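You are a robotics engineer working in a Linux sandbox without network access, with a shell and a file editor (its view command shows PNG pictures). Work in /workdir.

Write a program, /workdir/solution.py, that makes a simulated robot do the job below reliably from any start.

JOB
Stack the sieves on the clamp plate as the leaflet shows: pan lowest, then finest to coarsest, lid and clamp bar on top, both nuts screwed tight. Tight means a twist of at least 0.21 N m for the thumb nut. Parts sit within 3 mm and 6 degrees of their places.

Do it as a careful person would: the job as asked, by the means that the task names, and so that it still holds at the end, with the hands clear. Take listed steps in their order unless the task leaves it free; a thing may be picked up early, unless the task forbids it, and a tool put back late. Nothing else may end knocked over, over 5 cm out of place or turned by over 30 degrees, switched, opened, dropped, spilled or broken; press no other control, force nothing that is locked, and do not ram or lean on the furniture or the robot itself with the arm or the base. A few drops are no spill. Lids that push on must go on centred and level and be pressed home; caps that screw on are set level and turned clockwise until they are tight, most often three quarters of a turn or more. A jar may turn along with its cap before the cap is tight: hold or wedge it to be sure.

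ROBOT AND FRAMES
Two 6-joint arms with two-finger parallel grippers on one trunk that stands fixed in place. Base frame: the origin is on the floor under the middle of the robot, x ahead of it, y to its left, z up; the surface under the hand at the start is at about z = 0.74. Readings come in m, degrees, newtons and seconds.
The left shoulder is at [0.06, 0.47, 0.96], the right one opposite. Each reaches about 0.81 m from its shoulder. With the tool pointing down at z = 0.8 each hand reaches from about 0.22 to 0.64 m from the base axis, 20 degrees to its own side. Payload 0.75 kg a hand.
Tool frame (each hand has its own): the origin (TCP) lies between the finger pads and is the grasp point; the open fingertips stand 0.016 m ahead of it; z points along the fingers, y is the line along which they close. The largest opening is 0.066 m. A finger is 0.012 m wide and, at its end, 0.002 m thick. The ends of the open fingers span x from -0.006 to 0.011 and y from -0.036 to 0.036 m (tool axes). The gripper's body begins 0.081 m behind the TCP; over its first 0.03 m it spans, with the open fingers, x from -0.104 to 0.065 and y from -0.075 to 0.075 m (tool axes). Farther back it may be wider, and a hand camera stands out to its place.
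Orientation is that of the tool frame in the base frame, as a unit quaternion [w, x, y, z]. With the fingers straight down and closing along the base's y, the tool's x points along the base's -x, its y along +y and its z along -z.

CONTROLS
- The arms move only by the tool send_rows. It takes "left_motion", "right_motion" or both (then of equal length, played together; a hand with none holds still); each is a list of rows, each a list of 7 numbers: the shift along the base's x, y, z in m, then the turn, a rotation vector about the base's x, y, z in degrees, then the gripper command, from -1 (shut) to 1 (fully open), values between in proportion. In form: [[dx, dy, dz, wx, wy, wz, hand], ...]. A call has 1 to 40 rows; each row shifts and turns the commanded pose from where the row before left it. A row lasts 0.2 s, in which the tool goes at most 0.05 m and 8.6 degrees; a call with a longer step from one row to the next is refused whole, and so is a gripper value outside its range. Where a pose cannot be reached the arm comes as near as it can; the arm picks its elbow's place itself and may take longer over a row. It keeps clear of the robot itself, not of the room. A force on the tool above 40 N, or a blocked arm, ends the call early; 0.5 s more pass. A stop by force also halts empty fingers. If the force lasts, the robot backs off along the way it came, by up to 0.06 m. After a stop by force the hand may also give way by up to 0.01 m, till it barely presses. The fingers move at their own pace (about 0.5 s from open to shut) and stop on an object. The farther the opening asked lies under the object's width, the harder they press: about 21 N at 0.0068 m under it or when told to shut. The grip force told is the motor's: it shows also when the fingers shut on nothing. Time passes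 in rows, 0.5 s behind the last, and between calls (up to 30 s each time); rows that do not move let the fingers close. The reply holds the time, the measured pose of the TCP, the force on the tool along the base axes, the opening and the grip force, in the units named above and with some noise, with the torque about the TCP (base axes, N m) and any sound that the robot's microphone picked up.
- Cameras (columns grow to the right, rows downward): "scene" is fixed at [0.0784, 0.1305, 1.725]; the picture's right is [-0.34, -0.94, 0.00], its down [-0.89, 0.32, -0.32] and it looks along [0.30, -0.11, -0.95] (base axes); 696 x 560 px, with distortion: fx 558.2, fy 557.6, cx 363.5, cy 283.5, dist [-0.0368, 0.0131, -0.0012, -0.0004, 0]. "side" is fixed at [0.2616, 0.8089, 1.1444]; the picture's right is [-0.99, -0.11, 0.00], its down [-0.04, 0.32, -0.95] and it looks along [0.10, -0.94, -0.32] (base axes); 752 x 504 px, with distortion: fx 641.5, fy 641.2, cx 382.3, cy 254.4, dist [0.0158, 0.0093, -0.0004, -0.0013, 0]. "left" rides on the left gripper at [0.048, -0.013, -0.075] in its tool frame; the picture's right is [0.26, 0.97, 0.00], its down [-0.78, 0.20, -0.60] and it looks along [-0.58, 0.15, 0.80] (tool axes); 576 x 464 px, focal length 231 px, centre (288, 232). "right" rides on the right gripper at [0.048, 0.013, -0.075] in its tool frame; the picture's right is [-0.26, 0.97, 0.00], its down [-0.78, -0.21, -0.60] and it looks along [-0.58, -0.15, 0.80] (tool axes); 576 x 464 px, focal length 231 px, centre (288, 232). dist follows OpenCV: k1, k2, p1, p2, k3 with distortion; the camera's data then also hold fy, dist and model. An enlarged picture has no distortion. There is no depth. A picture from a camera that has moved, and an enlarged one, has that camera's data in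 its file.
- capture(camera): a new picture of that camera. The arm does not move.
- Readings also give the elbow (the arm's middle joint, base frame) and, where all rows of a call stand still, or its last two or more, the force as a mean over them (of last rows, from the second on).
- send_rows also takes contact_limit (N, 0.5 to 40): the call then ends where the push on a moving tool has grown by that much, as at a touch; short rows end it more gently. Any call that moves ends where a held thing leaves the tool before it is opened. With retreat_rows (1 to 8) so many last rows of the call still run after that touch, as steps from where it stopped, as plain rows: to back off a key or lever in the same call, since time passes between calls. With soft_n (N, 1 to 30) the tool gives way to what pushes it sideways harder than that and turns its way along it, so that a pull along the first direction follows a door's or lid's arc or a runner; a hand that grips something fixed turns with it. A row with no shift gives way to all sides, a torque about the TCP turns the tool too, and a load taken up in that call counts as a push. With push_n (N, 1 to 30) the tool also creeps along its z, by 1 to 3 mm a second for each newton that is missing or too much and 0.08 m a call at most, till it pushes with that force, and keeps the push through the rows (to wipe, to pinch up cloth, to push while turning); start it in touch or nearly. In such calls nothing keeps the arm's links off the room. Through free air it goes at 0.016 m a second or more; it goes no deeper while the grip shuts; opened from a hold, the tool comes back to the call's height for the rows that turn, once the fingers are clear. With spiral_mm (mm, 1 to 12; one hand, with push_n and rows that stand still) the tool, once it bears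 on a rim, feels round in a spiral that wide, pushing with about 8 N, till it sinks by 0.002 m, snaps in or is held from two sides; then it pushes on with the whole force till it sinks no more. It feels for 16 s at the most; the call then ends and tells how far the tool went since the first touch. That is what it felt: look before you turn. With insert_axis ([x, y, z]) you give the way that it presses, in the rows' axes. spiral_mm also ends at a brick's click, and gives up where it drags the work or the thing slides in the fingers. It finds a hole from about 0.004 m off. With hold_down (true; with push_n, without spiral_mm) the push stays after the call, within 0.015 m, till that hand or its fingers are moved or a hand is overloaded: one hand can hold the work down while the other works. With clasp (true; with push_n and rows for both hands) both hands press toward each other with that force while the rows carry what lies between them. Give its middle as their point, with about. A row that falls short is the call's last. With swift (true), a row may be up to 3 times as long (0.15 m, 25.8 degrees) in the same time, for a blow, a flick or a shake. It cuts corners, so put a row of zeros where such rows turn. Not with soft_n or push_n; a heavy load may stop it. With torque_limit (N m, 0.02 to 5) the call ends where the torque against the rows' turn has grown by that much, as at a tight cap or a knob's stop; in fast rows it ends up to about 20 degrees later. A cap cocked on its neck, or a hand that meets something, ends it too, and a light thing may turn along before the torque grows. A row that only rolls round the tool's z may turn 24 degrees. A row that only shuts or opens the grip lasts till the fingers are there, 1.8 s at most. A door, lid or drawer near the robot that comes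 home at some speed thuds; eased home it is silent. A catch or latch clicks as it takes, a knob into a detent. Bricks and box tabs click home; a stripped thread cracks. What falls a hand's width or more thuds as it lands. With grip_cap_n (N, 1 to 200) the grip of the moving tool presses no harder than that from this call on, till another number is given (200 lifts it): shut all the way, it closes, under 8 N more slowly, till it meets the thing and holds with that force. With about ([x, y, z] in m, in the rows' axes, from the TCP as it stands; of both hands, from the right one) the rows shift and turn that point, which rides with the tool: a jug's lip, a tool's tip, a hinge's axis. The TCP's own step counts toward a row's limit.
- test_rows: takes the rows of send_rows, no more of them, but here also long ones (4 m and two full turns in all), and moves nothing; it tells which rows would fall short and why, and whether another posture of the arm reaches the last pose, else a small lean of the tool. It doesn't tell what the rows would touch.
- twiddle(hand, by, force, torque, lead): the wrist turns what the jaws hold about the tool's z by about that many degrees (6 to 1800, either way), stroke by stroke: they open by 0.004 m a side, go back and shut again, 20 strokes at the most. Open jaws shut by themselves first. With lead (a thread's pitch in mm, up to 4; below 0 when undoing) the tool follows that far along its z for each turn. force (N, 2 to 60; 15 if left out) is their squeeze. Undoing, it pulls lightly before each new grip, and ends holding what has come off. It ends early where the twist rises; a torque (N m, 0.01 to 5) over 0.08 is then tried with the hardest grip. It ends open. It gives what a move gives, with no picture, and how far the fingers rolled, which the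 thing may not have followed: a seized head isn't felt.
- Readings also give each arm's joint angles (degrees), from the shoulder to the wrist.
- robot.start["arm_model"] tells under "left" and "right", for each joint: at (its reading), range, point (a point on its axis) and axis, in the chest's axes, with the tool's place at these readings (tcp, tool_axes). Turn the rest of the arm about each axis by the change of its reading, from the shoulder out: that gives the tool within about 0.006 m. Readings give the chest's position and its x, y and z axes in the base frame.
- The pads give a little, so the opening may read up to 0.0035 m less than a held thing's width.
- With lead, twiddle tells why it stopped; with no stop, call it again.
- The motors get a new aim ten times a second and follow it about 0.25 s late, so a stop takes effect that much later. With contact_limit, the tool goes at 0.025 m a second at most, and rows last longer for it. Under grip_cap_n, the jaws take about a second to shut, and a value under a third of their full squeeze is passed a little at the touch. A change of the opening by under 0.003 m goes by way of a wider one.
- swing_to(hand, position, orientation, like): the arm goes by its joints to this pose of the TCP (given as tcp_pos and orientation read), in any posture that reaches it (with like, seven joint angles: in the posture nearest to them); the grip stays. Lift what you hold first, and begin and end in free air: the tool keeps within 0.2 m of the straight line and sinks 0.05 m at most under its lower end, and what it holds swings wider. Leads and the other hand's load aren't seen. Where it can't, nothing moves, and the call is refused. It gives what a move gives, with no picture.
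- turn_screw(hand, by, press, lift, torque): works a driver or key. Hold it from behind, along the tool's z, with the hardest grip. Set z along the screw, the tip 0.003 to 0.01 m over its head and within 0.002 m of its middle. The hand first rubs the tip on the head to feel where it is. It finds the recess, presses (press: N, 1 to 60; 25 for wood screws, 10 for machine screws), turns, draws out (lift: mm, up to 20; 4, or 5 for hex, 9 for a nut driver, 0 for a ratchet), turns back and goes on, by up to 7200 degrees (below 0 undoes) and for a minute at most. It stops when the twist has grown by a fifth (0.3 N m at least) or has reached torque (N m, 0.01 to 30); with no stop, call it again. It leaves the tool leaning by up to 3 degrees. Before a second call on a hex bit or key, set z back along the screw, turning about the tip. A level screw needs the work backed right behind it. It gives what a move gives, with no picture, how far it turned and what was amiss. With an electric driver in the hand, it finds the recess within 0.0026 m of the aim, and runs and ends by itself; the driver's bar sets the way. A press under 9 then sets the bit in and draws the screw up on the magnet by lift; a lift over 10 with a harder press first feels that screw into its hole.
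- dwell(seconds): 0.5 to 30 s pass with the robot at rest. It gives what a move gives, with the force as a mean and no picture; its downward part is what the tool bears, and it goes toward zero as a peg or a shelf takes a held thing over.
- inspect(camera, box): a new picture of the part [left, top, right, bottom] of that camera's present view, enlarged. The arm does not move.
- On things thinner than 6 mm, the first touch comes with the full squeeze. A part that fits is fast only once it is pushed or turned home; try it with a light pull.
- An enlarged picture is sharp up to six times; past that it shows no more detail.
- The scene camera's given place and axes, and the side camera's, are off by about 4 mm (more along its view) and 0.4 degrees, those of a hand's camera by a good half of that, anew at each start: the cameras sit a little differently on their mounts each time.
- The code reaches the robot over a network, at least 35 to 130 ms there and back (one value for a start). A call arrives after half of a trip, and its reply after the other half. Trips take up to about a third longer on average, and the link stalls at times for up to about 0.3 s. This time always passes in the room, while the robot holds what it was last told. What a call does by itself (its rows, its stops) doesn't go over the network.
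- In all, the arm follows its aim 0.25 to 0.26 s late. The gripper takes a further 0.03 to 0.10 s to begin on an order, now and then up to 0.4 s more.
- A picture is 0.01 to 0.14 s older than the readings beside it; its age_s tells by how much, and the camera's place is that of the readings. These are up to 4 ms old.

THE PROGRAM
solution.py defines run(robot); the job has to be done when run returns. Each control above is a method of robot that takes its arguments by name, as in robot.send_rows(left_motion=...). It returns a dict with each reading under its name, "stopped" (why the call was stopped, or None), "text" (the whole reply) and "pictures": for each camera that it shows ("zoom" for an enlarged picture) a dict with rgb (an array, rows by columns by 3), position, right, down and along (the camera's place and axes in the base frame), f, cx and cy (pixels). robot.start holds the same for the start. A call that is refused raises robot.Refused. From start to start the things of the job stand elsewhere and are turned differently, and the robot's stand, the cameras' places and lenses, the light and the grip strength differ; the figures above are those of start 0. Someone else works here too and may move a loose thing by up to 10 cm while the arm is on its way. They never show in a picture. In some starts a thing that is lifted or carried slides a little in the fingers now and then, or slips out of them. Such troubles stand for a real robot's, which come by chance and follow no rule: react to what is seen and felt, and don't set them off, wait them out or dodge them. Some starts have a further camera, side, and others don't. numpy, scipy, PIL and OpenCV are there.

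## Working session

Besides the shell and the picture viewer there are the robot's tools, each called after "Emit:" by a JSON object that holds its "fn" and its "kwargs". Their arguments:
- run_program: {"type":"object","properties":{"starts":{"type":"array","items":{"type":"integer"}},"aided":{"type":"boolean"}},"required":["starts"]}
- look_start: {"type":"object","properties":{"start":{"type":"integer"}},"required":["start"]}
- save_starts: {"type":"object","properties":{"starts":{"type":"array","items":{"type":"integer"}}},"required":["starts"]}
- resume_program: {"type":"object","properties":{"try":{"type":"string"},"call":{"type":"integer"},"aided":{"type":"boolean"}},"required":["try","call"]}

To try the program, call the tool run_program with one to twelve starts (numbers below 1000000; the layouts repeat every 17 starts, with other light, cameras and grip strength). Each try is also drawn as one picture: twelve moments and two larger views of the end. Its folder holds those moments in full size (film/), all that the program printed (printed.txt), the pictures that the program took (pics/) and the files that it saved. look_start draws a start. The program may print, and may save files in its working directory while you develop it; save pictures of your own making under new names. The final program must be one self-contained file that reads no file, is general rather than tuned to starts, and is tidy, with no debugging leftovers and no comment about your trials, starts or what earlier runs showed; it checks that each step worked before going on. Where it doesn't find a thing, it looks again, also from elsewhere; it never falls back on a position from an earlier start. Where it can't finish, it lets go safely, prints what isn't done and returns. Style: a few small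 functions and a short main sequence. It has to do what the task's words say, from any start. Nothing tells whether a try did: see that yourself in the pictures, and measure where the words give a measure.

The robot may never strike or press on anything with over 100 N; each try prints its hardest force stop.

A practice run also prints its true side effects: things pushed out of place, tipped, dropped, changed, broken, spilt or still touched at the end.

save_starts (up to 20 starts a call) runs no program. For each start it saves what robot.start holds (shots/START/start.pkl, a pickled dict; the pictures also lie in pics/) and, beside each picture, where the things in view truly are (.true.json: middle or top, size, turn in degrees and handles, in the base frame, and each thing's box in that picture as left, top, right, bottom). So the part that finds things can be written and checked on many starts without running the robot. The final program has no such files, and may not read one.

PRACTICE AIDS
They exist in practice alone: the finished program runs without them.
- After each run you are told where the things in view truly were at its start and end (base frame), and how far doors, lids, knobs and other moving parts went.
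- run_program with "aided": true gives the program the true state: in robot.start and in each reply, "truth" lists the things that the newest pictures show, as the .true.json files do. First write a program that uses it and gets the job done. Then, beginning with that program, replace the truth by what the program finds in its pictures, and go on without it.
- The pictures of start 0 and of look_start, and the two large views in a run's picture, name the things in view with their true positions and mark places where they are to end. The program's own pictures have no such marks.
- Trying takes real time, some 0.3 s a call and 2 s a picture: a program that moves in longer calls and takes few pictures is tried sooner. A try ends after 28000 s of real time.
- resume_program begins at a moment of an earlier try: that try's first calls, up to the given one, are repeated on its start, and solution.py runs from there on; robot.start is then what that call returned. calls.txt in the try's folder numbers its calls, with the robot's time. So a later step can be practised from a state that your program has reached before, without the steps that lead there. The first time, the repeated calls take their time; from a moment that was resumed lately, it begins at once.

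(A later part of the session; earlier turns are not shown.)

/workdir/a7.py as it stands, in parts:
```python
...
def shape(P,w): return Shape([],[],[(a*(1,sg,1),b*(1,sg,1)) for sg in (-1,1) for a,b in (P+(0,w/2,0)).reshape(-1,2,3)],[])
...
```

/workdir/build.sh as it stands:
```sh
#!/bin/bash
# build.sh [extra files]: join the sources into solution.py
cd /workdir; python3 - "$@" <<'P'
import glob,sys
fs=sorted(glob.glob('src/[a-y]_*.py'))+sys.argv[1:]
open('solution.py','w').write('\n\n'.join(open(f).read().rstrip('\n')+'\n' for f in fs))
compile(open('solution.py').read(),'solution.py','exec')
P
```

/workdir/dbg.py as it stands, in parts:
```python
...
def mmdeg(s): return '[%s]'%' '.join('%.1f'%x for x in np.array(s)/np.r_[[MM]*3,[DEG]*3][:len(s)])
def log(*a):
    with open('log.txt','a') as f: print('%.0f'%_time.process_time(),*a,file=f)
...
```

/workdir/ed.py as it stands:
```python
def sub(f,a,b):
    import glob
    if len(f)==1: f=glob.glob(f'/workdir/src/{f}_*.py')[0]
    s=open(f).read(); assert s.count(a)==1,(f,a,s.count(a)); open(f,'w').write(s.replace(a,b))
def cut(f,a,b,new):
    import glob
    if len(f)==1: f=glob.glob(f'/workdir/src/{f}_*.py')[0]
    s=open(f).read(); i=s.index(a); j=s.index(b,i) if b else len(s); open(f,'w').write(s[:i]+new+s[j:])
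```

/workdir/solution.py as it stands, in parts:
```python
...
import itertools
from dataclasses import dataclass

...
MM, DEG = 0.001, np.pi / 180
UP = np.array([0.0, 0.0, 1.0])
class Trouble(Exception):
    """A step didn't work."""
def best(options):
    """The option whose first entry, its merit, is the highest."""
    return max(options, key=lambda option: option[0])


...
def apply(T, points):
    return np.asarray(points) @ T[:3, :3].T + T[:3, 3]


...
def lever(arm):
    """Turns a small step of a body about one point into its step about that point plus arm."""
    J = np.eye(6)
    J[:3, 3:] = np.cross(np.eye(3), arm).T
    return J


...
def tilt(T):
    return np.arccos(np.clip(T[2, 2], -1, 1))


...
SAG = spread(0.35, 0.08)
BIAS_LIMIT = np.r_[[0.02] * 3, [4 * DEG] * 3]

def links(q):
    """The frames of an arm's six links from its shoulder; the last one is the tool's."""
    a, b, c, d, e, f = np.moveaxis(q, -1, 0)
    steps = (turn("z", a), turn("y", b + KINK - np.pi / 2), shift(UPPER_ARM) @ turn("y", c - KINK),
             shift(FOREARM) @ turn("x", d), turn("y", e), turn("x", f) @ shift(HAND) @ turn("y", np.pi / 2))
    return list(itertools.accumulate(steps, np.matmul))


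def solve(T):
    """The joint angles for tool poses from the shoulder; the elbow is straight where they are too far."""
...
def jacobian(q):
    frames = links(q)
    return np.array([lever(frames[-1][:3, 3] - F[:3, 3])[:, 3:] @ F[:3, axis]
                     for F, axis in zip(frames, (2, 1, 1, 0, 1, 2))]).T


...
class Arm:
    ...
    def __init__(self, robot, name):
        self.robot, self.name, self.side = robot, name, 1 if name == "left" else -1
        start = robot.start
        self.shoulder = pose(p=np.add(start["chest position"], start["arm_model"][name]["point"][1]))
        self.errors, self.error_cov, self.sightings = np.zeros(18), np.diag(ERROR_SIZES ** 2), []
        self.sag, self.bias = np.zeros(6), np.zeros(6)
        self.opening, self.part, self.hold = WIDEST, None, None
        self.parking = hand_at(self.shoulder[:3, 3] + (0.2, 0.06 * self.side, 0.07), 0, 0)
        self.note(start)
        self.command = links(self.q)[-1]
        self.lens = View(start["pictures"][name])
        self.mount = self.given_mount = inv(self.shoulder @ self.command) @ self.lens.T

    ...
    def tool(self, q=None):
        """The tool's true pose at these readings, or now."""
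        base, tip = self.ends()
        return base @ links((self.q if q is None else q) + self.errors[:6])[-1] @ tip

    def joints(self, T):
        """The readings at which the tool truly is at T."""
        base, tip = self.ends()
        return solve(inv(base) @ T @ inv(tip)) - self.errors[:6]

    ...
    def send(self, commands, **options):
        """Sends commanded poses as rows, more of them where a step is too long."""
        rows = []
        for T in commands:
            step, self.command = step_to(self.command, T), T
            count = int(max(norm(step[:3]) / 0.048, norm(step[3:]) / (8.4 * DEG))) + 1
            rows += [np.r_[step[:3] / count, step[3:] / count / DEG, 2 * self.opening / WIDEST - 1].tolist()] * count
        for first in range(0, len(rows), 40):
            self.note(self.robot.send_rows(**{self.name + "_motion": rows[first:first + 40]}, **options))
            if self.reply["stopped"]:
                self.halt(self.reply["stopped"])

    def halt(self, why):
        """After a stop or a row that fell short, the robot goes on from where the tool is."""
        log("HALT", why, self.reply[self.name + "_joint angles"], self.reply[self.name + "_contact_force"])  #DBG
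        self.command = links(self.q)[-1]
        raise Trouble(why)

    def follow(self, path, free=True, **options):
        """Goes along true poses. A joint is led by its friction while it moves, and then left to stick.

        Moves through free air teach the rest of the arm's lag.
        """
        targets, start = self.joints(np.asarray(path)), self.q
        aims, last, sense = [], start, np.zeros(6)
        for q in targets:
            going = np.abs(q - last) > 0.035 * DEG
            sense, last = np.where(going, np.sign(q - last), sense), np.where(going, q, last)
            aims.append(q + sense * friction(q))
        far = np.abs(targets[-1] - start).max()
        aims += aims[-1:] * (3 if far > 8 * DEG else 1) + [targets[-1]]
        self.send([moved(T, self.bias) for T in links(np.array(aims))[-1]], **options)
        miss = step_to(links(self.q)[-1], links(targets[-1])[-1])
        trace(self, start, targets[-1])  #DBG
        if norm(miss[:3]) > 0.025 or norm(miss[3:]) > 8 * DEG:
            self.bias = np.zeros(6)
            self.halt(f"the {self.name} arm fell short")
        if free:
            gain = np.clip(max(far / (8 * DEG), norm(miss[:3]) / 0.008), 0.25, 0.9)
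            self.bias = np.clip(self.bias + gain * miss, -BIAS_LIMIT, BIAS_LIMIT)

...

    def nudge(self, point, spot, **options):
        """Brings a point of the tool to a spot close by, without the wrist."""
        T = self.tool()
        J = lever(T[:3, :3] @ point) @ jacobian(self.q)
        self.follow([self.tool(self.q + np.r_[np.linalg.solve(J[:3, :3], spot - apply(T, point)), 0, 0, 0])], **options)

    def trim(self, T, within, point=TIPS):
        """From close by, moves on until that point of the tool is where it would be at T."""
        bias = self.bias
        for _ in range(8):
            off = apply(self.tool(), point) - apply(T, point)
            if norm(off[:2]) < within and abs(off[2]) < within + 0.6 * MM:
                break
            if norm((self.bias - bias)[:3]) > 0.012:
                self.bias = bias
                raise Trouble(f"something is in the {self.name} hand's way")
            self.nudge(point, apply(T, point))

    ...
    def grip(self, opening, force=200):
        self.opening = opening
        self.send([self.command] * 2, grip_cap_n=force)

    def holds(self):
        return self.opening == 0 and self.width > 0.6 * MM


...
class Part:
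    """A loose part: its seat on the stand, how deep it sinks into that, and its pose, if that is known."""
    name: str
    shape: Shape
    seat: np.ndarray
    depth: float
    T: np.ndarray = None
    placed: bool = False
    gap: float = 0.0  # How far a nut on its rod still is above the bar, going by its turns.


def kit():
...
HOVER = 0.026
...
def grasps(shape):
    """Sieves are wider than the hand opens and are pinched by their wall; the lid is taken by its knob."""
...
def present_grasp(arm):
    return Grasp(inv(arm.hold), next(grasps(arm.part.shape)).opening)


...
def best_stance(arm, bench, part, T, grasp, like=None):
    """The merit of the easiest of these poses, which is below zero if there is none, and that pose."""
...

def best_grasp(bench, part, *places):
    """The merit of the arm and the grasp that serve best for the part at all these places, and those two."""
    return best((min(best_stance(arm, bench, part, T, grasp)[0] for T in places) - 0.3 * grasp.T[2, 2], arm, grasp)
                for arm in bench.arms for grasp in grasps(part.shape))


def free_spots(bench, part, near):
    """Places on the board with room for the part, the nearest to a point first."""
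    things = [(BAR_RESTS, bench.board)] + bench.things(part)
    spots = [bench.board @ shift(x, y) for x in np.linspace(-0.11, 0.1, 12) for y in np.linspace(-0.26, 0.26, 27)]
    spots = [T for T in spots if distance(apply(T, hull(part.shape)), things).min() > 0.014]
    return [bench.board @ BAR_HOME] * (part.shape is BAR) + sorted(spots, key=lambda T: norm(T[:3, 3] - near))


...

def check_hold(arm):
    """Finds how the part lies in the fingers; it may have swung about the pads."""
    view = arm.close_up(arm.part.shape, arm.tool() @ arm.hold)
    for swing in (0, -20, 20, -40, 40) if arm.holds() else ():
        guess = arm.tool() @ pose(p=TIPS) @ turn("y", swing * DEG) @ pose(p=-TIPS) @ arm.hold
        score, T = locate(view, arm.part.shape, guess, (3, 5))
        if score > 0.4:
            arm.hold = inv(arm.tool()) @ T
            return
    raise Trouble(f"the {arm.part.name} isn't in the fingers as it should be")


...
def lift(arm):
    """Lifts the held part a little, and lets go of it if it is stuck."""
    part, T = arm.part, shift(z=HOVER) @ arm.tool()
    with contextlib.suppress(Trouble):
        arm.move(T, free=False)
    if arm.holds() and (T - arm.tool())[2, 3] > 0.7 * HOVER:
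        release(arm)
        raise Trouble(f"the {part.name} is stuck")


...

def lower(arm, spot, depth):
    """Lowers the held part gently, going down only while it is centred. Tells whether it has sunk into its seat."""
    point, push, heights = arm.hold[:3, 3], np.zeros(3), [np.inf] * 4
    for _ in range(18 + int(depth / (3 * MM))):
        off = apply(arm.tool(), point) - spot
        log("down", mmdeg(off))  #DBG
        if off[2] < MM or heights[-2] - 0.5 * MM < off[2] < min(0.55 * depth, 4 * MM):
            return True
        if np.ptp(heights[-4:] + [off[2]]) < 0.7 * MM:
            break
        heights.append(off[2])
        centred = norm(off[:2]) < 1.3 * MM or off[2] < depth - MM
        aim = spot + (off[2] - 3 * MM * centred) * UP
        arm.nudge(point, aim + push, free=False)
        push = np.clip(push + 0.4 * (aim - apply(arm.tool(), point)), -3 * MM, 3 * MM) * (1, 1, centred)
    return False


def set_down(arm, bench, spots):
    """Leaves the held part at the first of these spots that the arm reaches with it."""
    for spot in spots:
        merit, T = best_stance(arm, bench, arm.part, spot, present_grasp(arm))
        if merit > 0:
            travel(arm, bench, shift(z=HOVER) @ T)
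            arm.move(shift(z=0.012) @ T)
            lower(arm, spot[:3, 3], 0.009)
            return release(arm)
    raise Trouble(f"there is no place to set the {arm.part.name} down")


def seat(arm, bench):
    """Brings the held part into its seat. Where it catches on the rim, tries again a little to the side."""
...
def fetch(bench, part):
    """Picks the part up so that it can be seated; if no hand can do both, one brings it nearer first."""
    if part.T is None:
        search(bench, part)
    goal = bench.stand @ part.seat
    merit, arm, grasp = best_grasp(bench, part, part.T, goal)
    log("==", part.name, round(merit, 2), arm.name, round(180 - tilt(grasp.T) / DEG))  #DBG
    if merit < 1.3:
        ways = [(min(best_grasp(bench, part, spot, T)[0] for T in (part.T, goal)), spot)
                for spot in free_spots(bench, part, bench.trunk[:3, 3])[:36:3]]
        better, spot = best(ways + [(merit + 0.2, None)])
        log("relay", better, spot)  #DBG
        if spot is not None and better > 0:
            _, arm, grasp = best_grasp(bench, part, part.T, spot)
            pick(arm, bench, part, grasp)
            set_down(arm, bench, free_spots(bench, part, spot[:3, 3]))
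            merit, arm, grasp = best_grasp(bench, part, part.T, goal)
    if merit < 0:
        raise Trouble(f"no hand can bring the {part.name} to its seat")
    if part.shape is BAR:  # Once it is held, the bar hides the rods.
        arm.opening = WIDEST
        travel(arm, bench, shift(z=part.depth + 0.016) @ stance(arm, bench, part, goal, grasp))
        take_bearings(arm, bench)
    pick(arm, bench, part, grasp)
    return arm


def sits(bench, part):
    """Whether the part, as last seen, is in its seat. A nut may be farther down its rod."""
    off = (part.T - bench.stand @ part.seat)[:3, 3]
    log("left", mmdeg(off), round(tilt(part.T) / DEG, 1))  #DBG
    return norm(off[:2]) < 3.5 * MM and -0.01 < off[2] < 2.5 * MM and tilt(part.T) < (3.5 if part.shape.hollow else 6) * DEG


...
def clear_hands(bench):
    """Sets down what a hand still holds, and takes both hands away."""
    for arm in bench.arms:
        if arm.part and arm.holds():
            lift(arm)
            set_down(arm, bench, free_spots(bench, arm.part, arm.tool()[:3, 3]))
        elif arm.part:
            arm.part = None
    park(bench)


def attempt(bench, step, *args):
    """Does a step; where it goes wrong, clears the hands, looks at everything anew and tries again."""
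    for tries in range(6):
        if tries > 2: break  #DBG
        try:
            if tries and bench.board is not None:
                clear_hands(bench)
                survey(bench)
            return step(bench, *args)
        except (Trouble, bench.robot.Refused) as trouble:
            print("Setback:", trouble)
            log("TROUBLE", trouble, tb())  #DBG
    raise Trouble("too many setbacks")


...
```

View /workdir/v/m.jpg

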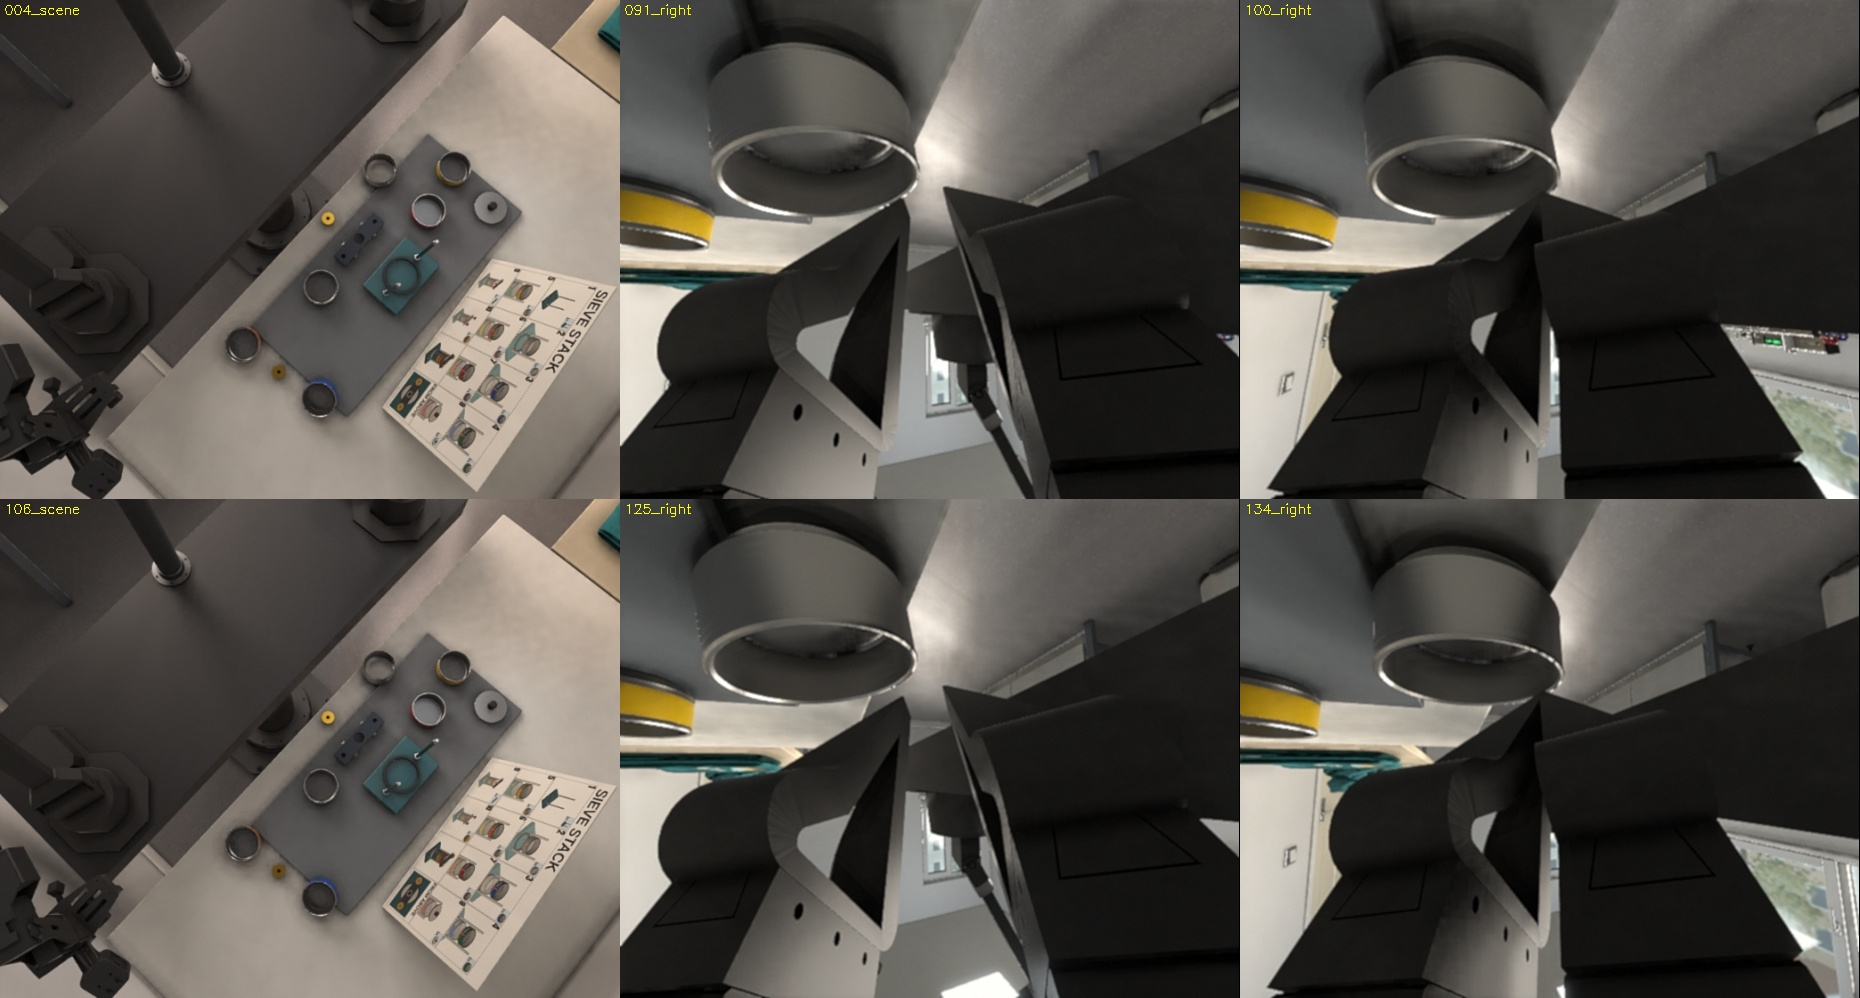

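```bash
cd /workdir; rm -rf src_v3; cp -r src src_v3; python3 - <<'P'
from ed import *
# A: wrist keeps its aim
sub('d','''        self.command = links(self.q)[-1]
        self.lens''','''        self.command, self.target = links(self.q)[-1], self.q
        self.lens''')
sub('d','''        self.command = links(self.q)[-1]
        raise Trouble(why)''','''        self.command, self.target = links(self.q)[-1], self.q
        raise Trouble(why)''')
sub('d','''        targets, start = self.joints(np.asarray(path)), self.q
        aims, last, sense = [], start, np.zeros(6)
''','''        targets, start = self.joints(np.asarray(path)), np.r_[self.q[:3], self.target[3:]]
        aims, last, sense, self.target = [], start, np.zeros(6), targets[-1]
''')
cut('d','    def nudge(','    def trim(','''    def nudge(self, point, spot, **options):
        """Brings a point of the tool to a spot close by. The wrist's joints keep their aim."""
        T = self.tool()
        J = lever(T[:3, :3] @ point) @ jacobian(self.q)
        q = np.r_[self.q[:3] + np.linalg.solve(J[:3, :3], spot - apply(T, point)), self.target[3:]]
        self.follow([self.tool(q)], **options)

''')
# B
sub('d','''            if self.reply["stopped"]:
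                self.halt(self.reply["stopped"])''','''            if self.reply["stopped"] or "out of reach" in self.reply["text"]:
                self.halt(self.reply["stopped"] or f"the {self.name} arm fell short")''')
sub('d','BIAS_LIMIT = np.r_[[0.02] * 3, [4 * DEG] * 3]','BIAS_LIMIT = np.r_[[0.025] * 3, [4 * DEG] * 3]')
cut('d','''
    def holds(self):''',None,'')
# C
sub('h','if merit < 1.3:','if merit < 1.6:')
# D
cut('h','def lower(','def set_down','''def lower(arm, spot, depth):
    """Lowers the held part gently, going down only while it is centred. Tells whether it has sunk into its seat."""
    point, push, heights = arm.hold[:3, 3], np.zeros(3), [np.inf] * 5
    for _ in range(18 + int(depth / (3 * MM))):
        off = apply(arm.tool(), point) - spot
        log("down", mmdeg(off))  #DBG
        heights.append(off[2])
        landed = off[2] < MM or heights[-3] - 0.5 * MM < off[2] < min(0.55 * depth, 4 * MM)
        if landed or np.ptp(heights[-6:]) < 0.7 * MM:
            break
        centred = norm(off[:2]) < 1.3 * MM or off[2] < depth - MM
        aim = spot + (off[2] - 3 * MM * centred) * UP
        arm.nudge(point, aim + push, free=False)
        push = np.clip(push + 0.4 * (aim - apply(arm.tool(), point)), -3 * MM, 3 * MM) * (1, 1, centred)
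    return off[2] < 0.55 * depth


''')
sub('h','if arm.holds() and (T - arm.tool())[2, 3] > 0.7 * HOVER:','if holds(arm) and (T - arm.tool())[2, 3] > 0.6 * HOVER:')
sub('h','for swing in (0, -20, 20, -40, 40) if arm.holds() else ():','for swing in (0, -20, 20, -40, 40) if holds(arm) else ():')
sub('h','''def check_hold(arm):''','''def holds(arm):
    """Whether the fingers are still about as far apart as the part that they took is wide."""
    return arm.width > max(present_grasp(arm).opening - 0.021, 0.6 * MM)


def check_hold(arm):''')
# E
sub('j','''        if arm.part and arm.holds():''','''        if arm.part and holds(arm):''')
sub('j','''        elif arm.part:
            arm.part = None''','''        elif arm.part:
            arm.part.slips.append(arm.name)
            arm.grip(present_grasp(arm).opening)
            arm.part = None''')
sub('j','for tries in range(6):','for tries in range(10):')
sub('j','if tries > 2: break','if tries > 5: break')
sub('e','''going by its turns.
''','''going by its turns.
    slips: list = field(default_factory=list)  # The hands that have lost it.
''')
sub('a','from dataclasses import dataclass','from dataclasses import dataclass, field')
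cut('h','def best_grasp(','def free_spots','''def best_grasp(bench, part, *places):
    """The merit of the arm and the grasp that serve best for the part at all these places, and those two."""
    def merit(arm, grasp):
        ease = min(best_stance(arm, bench, part, T, grasp)[0] for T in places)
        return (ease - 0.3 * grasp.T[2, 2]) * 0.85 ** part.slips.count(arm.name)

    return best((merit(arm, grasp), arm, grasp) for arm in bench.arms for grasp in grasps(part.shape))


''')
# F
sub('h','''    return norm(off[:2]) < 3.5 * MM and -0.01 < off[2] < 2.5 * MM and tilt(part.T) < (3.5 if part.shape.hollow else 6) * DEG''','''    high, askew = (3.2 * MM, 3.5 * DEG) if part.shape.hollow else (2.5 * MM, 6 * DEG)
    return norm(off[:2]) < 3.5 * MM and -0.01 < off[2] < high and tilt(part.T) < askew''')
P
./build.sh dbg.py; grep -n 'holds()' solution.py
```

```text
(no output)
```

Emit:
{"fn": "run_program", "kwargs": {"starts": [32,38,102,103,104,105,107,108,109,110,111,112], "aided": true}}

```text
start 32: the program ran to its end; ended at 1675 s after 826 calls; force stops 0; side effects: none; picture: runs/040_start32/film.png
truly, at the start (base frame, m): sieve pan middle [0.291, 0.161, 0.762], turned 90.0 degrees; finest sieve middle [0.529, -0.311, 0.765], turned 32.0 degrees; fine sieve middle [0.372, -0.135, 0.766], turned -90.0 degrees; medium sieve middle [0.415, 0.277, 0.766], turned -150.0 degrees; coarse sieve middle [0.329, -0.341, 0.758], turned 98.0 degrees; coarsest sieve middle [0.436, 0.158, 0.766], turned -90.0 degrees; sieve lid middle [0.539, 0.267, 0.764], turned -35.0 degrees; clamp bar middle [0.362, 0.005, 0.763], turned -90.0 degrees; thumb nut middle [0.276, -0.005, 0.748], turned 3.0 degrees; thumb nut middle [0.427, -0.333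, 0.748], turned 78.0 degrees; sieve clamp plate middle [0.487, 0.005, 0.851], turned -90.0 degrees; sieve kit board middle [0.457, 0.005, 0.749], turned -90.0 degrees
truly, at the end (base frame, m): sieve pan middle [0.489, 0.005, 0.785], turned -2.0 degrees; finest sieve middle [0.489, 0.005, 0.811], turned 144.0 degrees; fine sieve middle [0.489, 0.005, 0.836], turned -59.0 degrees; medium sieve middle [0.489, 0.005, 0.862], turned 163.0 degrees; coarse sieve middle [0.49, 0.004, 0.888], turned -120.0 degrees; coarsest sieve middle [0.49, 0.004, 0.914], turned -113.0 degrees; sieve lid middle [0.491, 0.004, 0.938], turned -40.0 degrees; clamp bar middle [0.489, 0.005, 0.938], turned -90.0 degrees; thumb nut middle [0.488, 0.058, 0.95], turned 52.0 degrees; thumb nut middle [0.488, -0.05, 0.95], turned -90.0 degrees
Setback: stopped in row 11 (right hand): the held thing left the tool; the commanded pose is now the measured one
Setback: stopped in row 9 (left hand): the held thing left the tool; the commanded pose is now the measured one

start 38: the program ran to its end; ended at 980 s after 612 calls; force stops 0; side effects: none; picture: runs/040_start38/film.png
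truly, at the start (base frame, m): sieve pan middle [0.422, 0.145, 0.766], turned -90.0 degrees; finest sieve middle [0.537, -0.245, 0.766], turned -90.0 degrees; fine sieve middle [0.354, -0.271, 0.765], turned 36.0 degrees; medium sieve middle [0.335, 0.269, 0.762], turned -151.0 degrees; coarse sieve middle [0.621, -0.14, 0.766], turned -105.0 degrees; coarsest sieve middle [0.557, 0.184, 0.766], turned -175.0 degrees; sieve lid middle [0.596, 0.312, 0.764], turned 97.0 degrees; clamp bar middle [0.412, 0.005, 0.763], turned -90.0 degrees; thumb nut middle [0.494, -0.334, 0.748], turned 12.0 degrees; thumb nut middle [0.332, -0.112, 0.748], turned -178.0 degrees; sieve clamp plate middle [0.537, 0.005, 0.851], turned -90.0 degrees; sieve kit board middle [0.507, 0.005, 0.749], turned -90.0 degrees
truly, at the end (base frame, m): sieve pan middle [0.531, 0.008, 0.785], turned -161.0 degrees; finest sieve middle [0.53, 0.008, 0.811], turned 0.0 degrees; fine sieve middle [0.53, 0.008, 0.837], turned 12.0 degrees; medium sieve middle [0.53, 0.007, 0.863], turned -97.0 degrees; coarse sieve middle [0.53, 0.007, 0.889], turned -87.0 degrees; coarsest sieve middle [0.531, 0.007, 0.915], turned 152.0 degrees; sieve lid middle [0.531, 0.008, 0.939], turned 46.0 degrees; clamp bar middle [0.531, 0.009, 0.938], turned -84.0 degrees; thumb nut middle [0.494, -0.334, 0.748], turned 12.0 degrees; thumb nut middle [0.526, 0.062, 0.958], turned 140.0 degrees
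Setback: the left arm fell short
Setback: the left nut is stuck
Setback: no hand can bring the left nut to its seat
Setback: no hand can bring the left nut to its seat
Setback: no hand can bring the left nut to its seat
Setback: no hand can bring the left nut to its seat
Not done: putting on the left nut, putting on the right nut, snugging the right nut, tightening the left nut, tightening the right nut

start 102: the program ran to its end; ended at 1554 s after 797 calls; force stops 0; side effects: none; picture: runs/040_start102/film.png
truly, at the start (base frame, m): sieve pan middle [0.299, 0.137, 0.764], turned 143.0 degrees; finest sieve middle [0.464, -0.305, 0.766], turned 178.0 degrees; fine sieve middle [0.372, -0.185, 0.766], turned -90.0 degrees; medium sieve middle [0.389, 0.273, 0.765], turned -144.0 degrees; coarse sieve middle [0.558, -0.238, 0.766], turned -85.0 degrees; coarsest sieve middle [0.489, 0.137, 0.766], turned -165.0 degrees; sieve lid middle [0.525, 0.257, 0.764], turned -17.0 degrees; clamp bar middle [0.362, -0.045, 0.763], turned -90.0 degrees; thumb nut middle [0.28, -0.287, 0.748], turned -66.0 degrees; thumb nut middle [0.269, -0.231, 0.748], turned 54.0 degrees; sieve clamp plate middle [0.487, -0.045, 0.851], turned -90.0 degrees; sieve kit board middle [0.457, -0.045, 0.749], turned -90.0 degrees; sieve leaflet middle [0.735, 0.001, 0.873], turned -95.0 degrees
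truly, at the end (base frame, m): sieve pan middle [0.487, -0.044, 0.785], turned 47.0 degrees; finest sieve middle [0.487, -0.045, 0.811], turned 23.0 degrees; fine sieve middle [0.486, -0.045, 0.836], turned 132.0 degrees; medium sieve middle [0.486, -0.045, 0.862], turned 91.0 degrees; coarse sieve middle [0.486, -0.045, 0.888], turned -63.0 degrees; coarsest sieve middle [0.486, -0.045, 0.914], turned 149.0 degrees; sieve lid middle [0.486, -0.045, 0.938], turned -137.0 degrees; clamp bar middle [0.488, -0.044, 0.938], turned -90.0 degrees; thumb nut middle [0.487, 0.009, 0.95], turned -149.0 degrees; thumb nut middle [0.488, -0.099, 0.95], turned -125.0 degrees
Setback: something is in the left hand's way

start 103: the program ran to its end; ended at 1458 s after 735 calls; force stops 0; side effects: none; picture: runs/040_start103/film.png
truly, at the start (base frame, m): sieve pan middle [0.413, 0.101, 0.766], turned -26.0 degrees; finest sieve middle [0.553, -0.327, 0.766], turned -142.0 degrees; fine sieve middle [0.391, -0.194, 0.766], turned 78.0 degrees; medium sieve middle [0.294, 0.087, 0.763], turned 73.0 degrees; coarse sieve middle [0.519, -0.209, 0.766], turned 57.0 degrees; coarsest sieve middle [0.542, 0.091, 0.766], turned 17.0 degrees; sieve lid middle [0.507, 0.247, 0.764], turned 17.0 degrees; clamp bar middle [0.362, -0.045, 0.763], turned -90.0 degrees; thumb nut middle [0.3, -0.22, 0.75], turned 153.0 degrees; thumb nut middle [0.406, -0.38, 0.748], turned 46.0 degrees; sieve clamp plate middle [0.487, -0.045, 0.851], turned -90.0 degrees; sieve kit board middle [0.457, -0.045, 0.749], turned -90.0 degrees
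truly, at the end (base frame, m): sieve pan middle [0.487, -0.043, 0.785], turned -85.0 degrees; finest sieve middle [0.487, -0.043, 0.811], turned -65.0 degrees; fine sieve middle [0.487, -0.043, 0.837], turned 137.0 degrees; medium sieve middle [0.486, -0.043, 0.862], turned -13.0 degrees; coarse sieve middle [0.486, -0.043, 0.888], turned 73.0 degrees; coarsest sieve middle [0.486, -0.043, 0.914], turned -9.0 degrees; sieve lid middle [0.487, -0.044, 0.938], turned 93.0 degrees; clamp bar middle [0.488, -0.044, 0.938], turned -89.0 degrees; thumb nut middle [0.488, -0.098, 0.95], turned -56.0 degrees; thumb nut middle [0.486, 0.01, 0.95], turned 177.0 degrees
Setback: the left nut isn't in the fingers as it should be

start 104: the program ran to its end; ended at 1677 s after 872 calls; force stops 0; side effects: none; picture: runs/040_start104/film.png
truly, at the start (base frame, m): sieve pan middle [0.372, 0.145, 0.766], turned -90.0 degrees; finest sieve middle [0.483, -0.329, 0.762], turned 179.0 degrees; fine sieve middle [0.372, -0.135, 0.766], turned -90.0 degrees; medium sieve middle [0.385, 0.293, 0.766], turned -14.0 degrees; coarse sieve middle [0.56, -0.14, 0.766], turned -111.0 degrees; coarsest sieve middle [0.487, 0.145, 0.766], turned -90.0 degrees; sieve lid middle [0.522, 0.305, 0.764], turned 144.0 degrees; clamp bar middle [0.362, 0.005, 0.763], turned -90.0 degrees; thumb nut middle [0.289, 0.085, 0.748], turned 63.0 degrees; thumb nut middle [0.277, -0.197, 0.748], turned -43.0 degrees; sieve clamp plate middle [0.487, 0.005, 0.851], turned -90.0 degrees; sieve kit board middle [0.457, 0.005, 0.749], turned -90.0 degrees
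truly, at the end (base frame, m): sieve pan middle [0.488, 0.005, 0.785], turned -150.0 degrees; finest sieve middle [0.487, 0.005, 0.811], turned -58.0 degrees; fine sieve middle [0.487, 0.005, 0.836], turned -57.0 degrees; medium sieve middle [0.487, 0.005, 0.862], turned -62.0 degrees; coarse sieve middle [0.488, 0.006, 0.888], turned -92.0 degrees; coarsest sieve middle [0.488, 0.006, 0.914], turned -127.0 degrees; sieve lid middle [0.488, 0.006, 0.938], turned 143.0 degrees; clamp bar middle [0.489, 0.004, 0.938], turned -91.0 degrees; thumb nut middle [0.488, 0.059, 0.95], turned 33.0 degrees; thumb nut middle [0.488, -0.049, 0.95], turned -151.0 degrees
Setback: this is the fine sieve, not the pan
Setback: the finest sieve isn't where it was

start 105: the program ran to its end; ended at 1648 s after 817 calls; force stops 0; side effects: none; picture: runs/040_start105/film.png
truly, at the start (base frame, m): sieve pan middle [0.507, 0.222, 0.766], turned 80.0 degrees; finest sieve middle [0.514, -0.271, 0.766], turned -48.0 degrees; fine sieve middle [0.578, -0.146, 0.766], turned -75.0 degrees; medium sieve middle [0.395, 0.293, 0.766], turned -54.0 degrees; coarse sieve middle [0.369, -0.317, 0.764], turned -174.0 degrees; coarsest sieve middle [0.626, 0.146, 0.766], turned 25.0 degrees; sieve lid middle [0.623, 0.3, 0.764], turned 108.0 degrees; clamp bar middle [0.412, 0.005, 0.763], turned -90.0 degrees; thumb nut middle [0.35, -0.11, 0.75], turned 174.0 degrees; thumb nut middle [0.345, 0.002, 0.748], turned 96.0 degrees; sieve clamp plate middle [0.537, 0.005, 0.851], turned -90.0 degrees; sieve kit board middle [0.507, 0.005, 0.749], turned -90.0 degrees
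truly, at the end (base frame, m): sieve pan middle [0.537, 0.004, 0.785], turned -174.0 degrees; finest sieve middle [0.537, 0.004, 0.811], turned 52.0 degrees; fine sieve middle [0.537, 0.004, 0.836], turned -54.0 degrees; medium sieve middle [0.538, 0.004, 0.862], turned -173.0 degrees; coarse sieve middle [0.538, 0.003, 0.888], turned -28.0 degrees; coarsest sieve middle [0.538, 0.003, 0.914], turned 7.0 degrees; sieve lid middle [0.539, 0.002, 0.938], turned 103.0 degrees; clamp bar middle [0.538, 0.004, 0.938], turned -90.0 degrees; thumb nut middle [0.538, -0.05, 0.95], turned -63.0 degrees; thumb nut middle [0.537, 0.059, 0.95], turned 52.0 degrees

start 107: the program ran to its end; ended at 1544 s after 760 calls; force stops 0; side effects: none; picture: runs/040_start107/film.png
truly, at the start (base frame, m): sieve pan middle [0.372, 0.095, 0.766], turned -90.0 degrees; finest sieve middle [0.396, -0.35, 0.766], turned -174.0 degrees; fine sieve middle [0.356, -0.227, 0.766], turned 42.0 degrees; medium sieve middle [0.355, 0.237, 0.766], turned 117.0 degrees; coarse sieve middle [0.487, -0.185, 0.766], turned -90.0 degrees; coarsest sieve middle [0.495, 0.1, 0.766], turned -108.0 degrees; sieve lid middle [0.581, 0.235, 0.764], turned 104.0 degrees; clamp bar middle [0.362, -0.045, 0.763], turned -90.0 degrees; thumb nut middle [0.3, -0.043, 0.75], turned -24.0 degrees; thumb nut middle [0.562, -0.297, 0.758], turned 114.0 degrees; sieve clamp plate middle [0.487, -0.045, 0.851], turned -90.0 degrees; sieve kit board middle [0.457, -0.045, 0.749], turned -90.0 degrees
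truly, at the end (base frame, m): sieve pan middle [0.488, -0.045, 0.785], turned -106.0 degrees; finest sieve middle [0.487, -0.045, 0.811], turned 57.0 degrees; fine sieve middle [0.487, -0.044, 0.836], turned -114.0 degrees; medium sieve middle [0.487, -0.044, 0.862], turned 9.0 degrees; coarse sieve middle [0.487, -0.044, 0.888], turned -50.0 degrees; coarsest sieve middle [0.488, -0.044, 0.914], turned -91.0 degrees; sieve lid middle [0.488, -0.044, 0.938], turned 49.0 degrees; clamp bar middle [0.488, -0.045, 0.938], turned -90.0 degrees; thumb nut middle [0.488, -0.099, 0.95], turned 67.0 degrees; thumb nut middle [0.488, 0.009, 0.95], turned 154.0 degrees

start 108: the program ran to its end; ended at 1624 s after 799 calls; force stops 0; side effects: none; picture: runs/040_start108/film.png
truly, at the start (base frame, m): sieve pan middle [0.377, 0.098, 0.766], turned 137.0 degrees; finest sieve middle [0.572, -0.386, 0.761], turned -127.0 degrees; fine sieve middle [0.393, -0.233, 0.766], turned 42.0 degrees; medium sieve middle [0.365, 0.28, 0.763], turned 163.0 degrees; coarse sieve middle [0.526, -0.231, 0.766], turned 92.0 degrees; coarsest sieve middle [0.552, 0.126, 0.766], turned -73.0 degrees; sieve lid middle [0.499, 0.239, 0.764], turned -178.0 degrees; clamp bar middle [0.412, -0.045, 0.763], turned -90.0 degrees; thumb nut middle [0.431, -0.324, 0.758], turned 31.0 degrees; thumb nut middle [0.365, -0.35, 0.758], turned 22.0 degrees; sieve clamp plate middle [0.537, -0.045, 0.851], turned -90.0 degrees; sieve kit board middle [0.507, -0.045, 0.749], turned -90.0 degrees
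truly, at the end (base frame, m): sieve pan middle [0.539, -0.043, 0.785], turned 78.0 degrees; finest sieve middle [0.539, -0.043, 0.811], turned -22.0 degrees; fine sieve middle [0.539, -0.043, 0.836], turned -61.0 degrees; medium sieve middle [0.538, -0.043, 0.862], turned 56.0 degrees; coarse sieve middle [0.538, -0.044, 0.888], turned 137.0 degrees; coarsest sieve middle [0.538, -0.044, 0.914], turned -129.0 degrees; sieve lid middle [0.538, -0.045, 0.938], turned -99.0 degrees; clamp bar middle [0.54, -0.044, 0.938], turned -90.0 degrees; thumb nut middle [0.54, 0.01, 0.95], turned -44.0 degrees; thumb nut middle [0.54, -0.098, 0.95], turned -170.0 degrees
Setback: this is the coarsest sieve, not the pan

start 109: the program ran to its end; ended at 1776 s after 903 calls; force stops 0; side effects: none; picture: runs/040_start109/film.png
truly, at the start (base frame, m): sieve pan middle [0.343, 0.21, 0.763], turned 134.0 degrees; finest sieve middle [0.504, -0.352, 0.756], turned -165.0 degrees; fine sieve middle [0.422, -0.135, 0.766], turned -90.0 degrees; medium sieve middle [0.437, 0.337, 0.762], turned 118.0 degrees; coarse sieve middle [0.614, -0.295, 0.766], turned 163.0 degrees; coarsest sieve middle [0.612, 0.217, 0.766], turned 176.0 degrees; sieve lid middle [0.557, 0.324, 0.762], turned -90.0 degrees; clamp bar middle [0.412, 0.005, 0.763], turned -90.0 degrees; thumb nut middle [0.412, -0.251, 0.758], turned 8.0 degrees; thumb nut middle [0.312, -0.142, 0.748], turned -64.0 degrees; sieve kit board middle [0.507, 0.005, 0.749], turned -90.0 degrees; sieve clamp plate middle [0.537, 0.005, 0.851], turned -90.0 degrees
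truly, at the end (base frame, m): sieve pan middle [0.536, 0.006, 0.785], turned 137.0 degrees; finest sieve middle [0.536, 0.006, 0.811], turned -43.0 degrees; fine sieve middle [0.536, 0.006, 0.836], turned -16.0 degrees; medium sieve middle [0.536, 0.006, 0.862], turned -25.0 degrees; coarse sieve middle [0.537, 0.007, 0.888], turned -145.0 degrees; coarsest sieve middle [0.537, 0.007, 0.914], turned 139.0 degrees; sieve lid middle [0.538, 0.007, 0.938], turned 167.0 degrees; clamp bar middle [0.537, 0.006, 0.938], turned -89.0 degrees; thumb nut middle [0.535, 0.06, 0.95], turned 117.0 degrees; thumb nut middle [0.537, -0.048, 0.95], turned -90.0 degrees
Setback: stopped in row 2 (right hand): the held thing left the tool; the commanded pose is now the measured one
Setback: the fine sieve isn't in the fingers as it should be

start 110: the program ran to its end; ended at 1623 s after 841 calls; force stops 0; side effects: none; picture: runs/040_start110/film.png
truly, at the start (base frame, m): sieve pan middle [0.375, 0.146, 0.766], turned 142.0 degrees; finest sieve middle [0.555, -0.335, 0.762], turned -147.0 degrees; fine sieve middle [0.346, -0.269, 0.763], turned -7.0 degrees; medium sieve middle [0.417, 0.269, 0.766], turned 83.0 degrees; coarse sieve middle [0.367, -0.157, 0.766], turned -26.0 degrees; coarsest sieve middle [0.558, 0.199, 0.766], turned -179.0 degrees; sieve lid middle [0.542, 0.31, 0.764], turned -124.0 degrees; clamp bar middle [0.412, 0.005, 0.763], turned -90.0 degrees; thumb nut middle [0.608, -0.245, 0.758], turned -111.0 degrees; thumb nut middle [0.539, -0.134, 0.758], turned 135.0 degrees; sieve kit board middle [0.507, 0.005, 0.749], turned -90.0 degrees; sieve clamp plate middle [0.537, 0.005, 0.851], turned -90.0 degrees
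truly, at the end (base frame, m): sieve pan middle [0.537, 0.004, 0.785], turned 82.0 degrees; finest sieve middle [0.537, 0.004, 0.811], turned -35.0 degrees; fine sieve middle [0.537, 0.004, 0.836], turned -9.0 degrees; medium sieve middle [0.537, 0.004, 0.862], turned -39.0 degrees; coarse sieve middle [0.537, 0.004, 0.888], turned -126.0 degrees; coarsest sieve middle [0.538, 0.003, 0.914], turned 141.0 degrees; sieve lid middle [0.538, 0.003, 0.938], turned 116.0 degrees; clamp bar middle [0.538, 0.004, 0.938], turned -90.0 degrees; thumb nut middle [0.537, -0.05, 0.95], turned 114.0 degrees; thumb nut middle [0.538, 0.058, 0.95], turned 89.0 degrees

start 111: the program ran to its end; ended at 1495 s after 769 calls; force stops 0; side effects: none; picture: runs/040_start111/film.png
truly, at the start (base frame, m): sieve pan middle [0.403, 0.1, 0.766], turned -18.0 degrees; finest sieve middle [0.496, -0.386, 0.761], turned -43.0 degrees; fine sieve middle [0.366, -0.345, 0.766], turned -16.0 degrees; medium sieve middle [0.333, 0.225, 0.766], turned -18.0 degrees; coarse sieve middle [0.451, -0.221, 0.766], turned -114.0 degrees; coarsest sieve middle [0.522, 0.112, 0.766], turned 142.0 degrees; sieve lid middle [0.516, 0.234, 0.764], turned 73.0 degrees; clamp bar middle [0.362, -0.045, 0.763], turned -90.0 degrees; thumb nut middle [0.303, -0.075, 0.753], turned 114.0 degrees; thumb nut middle [0.572, -0.268, 0.758], turned 91.0 degrees; sieve clamp plate middle [0.487, -0.045, 0.851], turned -90.0 degrees; sieve kit board middle [0.457, -0.045, 0.749], turned -90.0 degrees; sieve leaflet middle [0.763, -0.157, 0.873], turned -83.0 degrees
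truly, at the end (base frame, m): sieve pan middle [0.487, -0.045, 0.785], turned -83.0 degrees; finest sieve middle [0.487, -0.045, 0.811], turned 83.0 degrees; fine sieve middle [0.487, -0.044, 0.836], turned -168.0 degrees; medium sieve middle [0.487, -0.044, 0.862], turned 73.0 degrees; coarse sieve middle [0.487, -0.045, 0.888], turned -96.0 degrees; coarsest sieve middle [0.488, -0.045, 0.914], turned 157.0 degrees; sieve lid middle [0.488, -0.045, 0.938], turned 137.0 degrees; clamp bar middle [0.489, -0.046, 0.938], turned -90.0 degrees; thumb nut middle [0.488, -0.099, 0.95], turned -83.0 degrees; thumb nut middle [0.488, 0.009, 0.95], turned 66.0 degrees

start 112: the program ran to its end; ended at 1531 s after 752 calls; force stops 0; side effects: none; picture: runs/040_start112/film.png
truly, at the start (base frame, m): sieve pan middle [0.4, 0.091, 0.766], turned -14.0 degrees; finest sieve middle [0.537, -0.32, 0.766], turned -135.0 degrees; fine sieve middle [0.303, -0.18, 0.764], turned 28.0 degrees; medium sieve middle [0.331, 0.201, 0.766], turned -113.0 degrees; coarse sieve middle [0.54, -0.192, 0.766], turned 28.0 degrees; coarsest sieve middle [0.52, 0.171, 0.766], turned -135.0 degrees; sieve lid middle [0.546, 0.286, 0.76], turned 169.0 degrees; clamp bar middle [0.362, -0.045, 0.763], turned -90.0 degrees; thumb nut middle [0.301, -0.281, 0.751], turned 114.0 degrees; thumb nut middle [0.37, -0.353, 0.758], turned -4.0 degrees; sieve clamp plate middle [0.487, -0.045, 0.851], turned -90.0 degrees; sieve kit board middle [0.457, -0.045, 0.749], turned -90.0 degrees
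truly, at the end (base frame, m): sieve pan middle [0.488, -0.045, 0.785], turned -31.0 degrees; finest sieve middle [0.488, -0.045, 0.811], turned -42.0 degrees; fine sieve middle [0.487, -0.045, 0.836], turned -166.0 degrees; medium sieve middle [0.487, -0.045, 0.862], turned 146.0 degrees; coarse sieve middle [0.488, -0.045, 0.888], turned 51.0 degrees; coarsest sieve middle [0.488, -0.046, 0.914], turned -124.0 degrees; sieve lid middle [0.488, -0.046, 0.938], turned 39.0 degrees; clamp bar middle [0.489, -0.045, 0.938], turned -90.0 degrees; thumb nut middle [0.488, -0.099, 0.95], turned -167.0 degrees; thumb nut middle [0.488, 0.009, 0.95], turned -59.0 degrees
```

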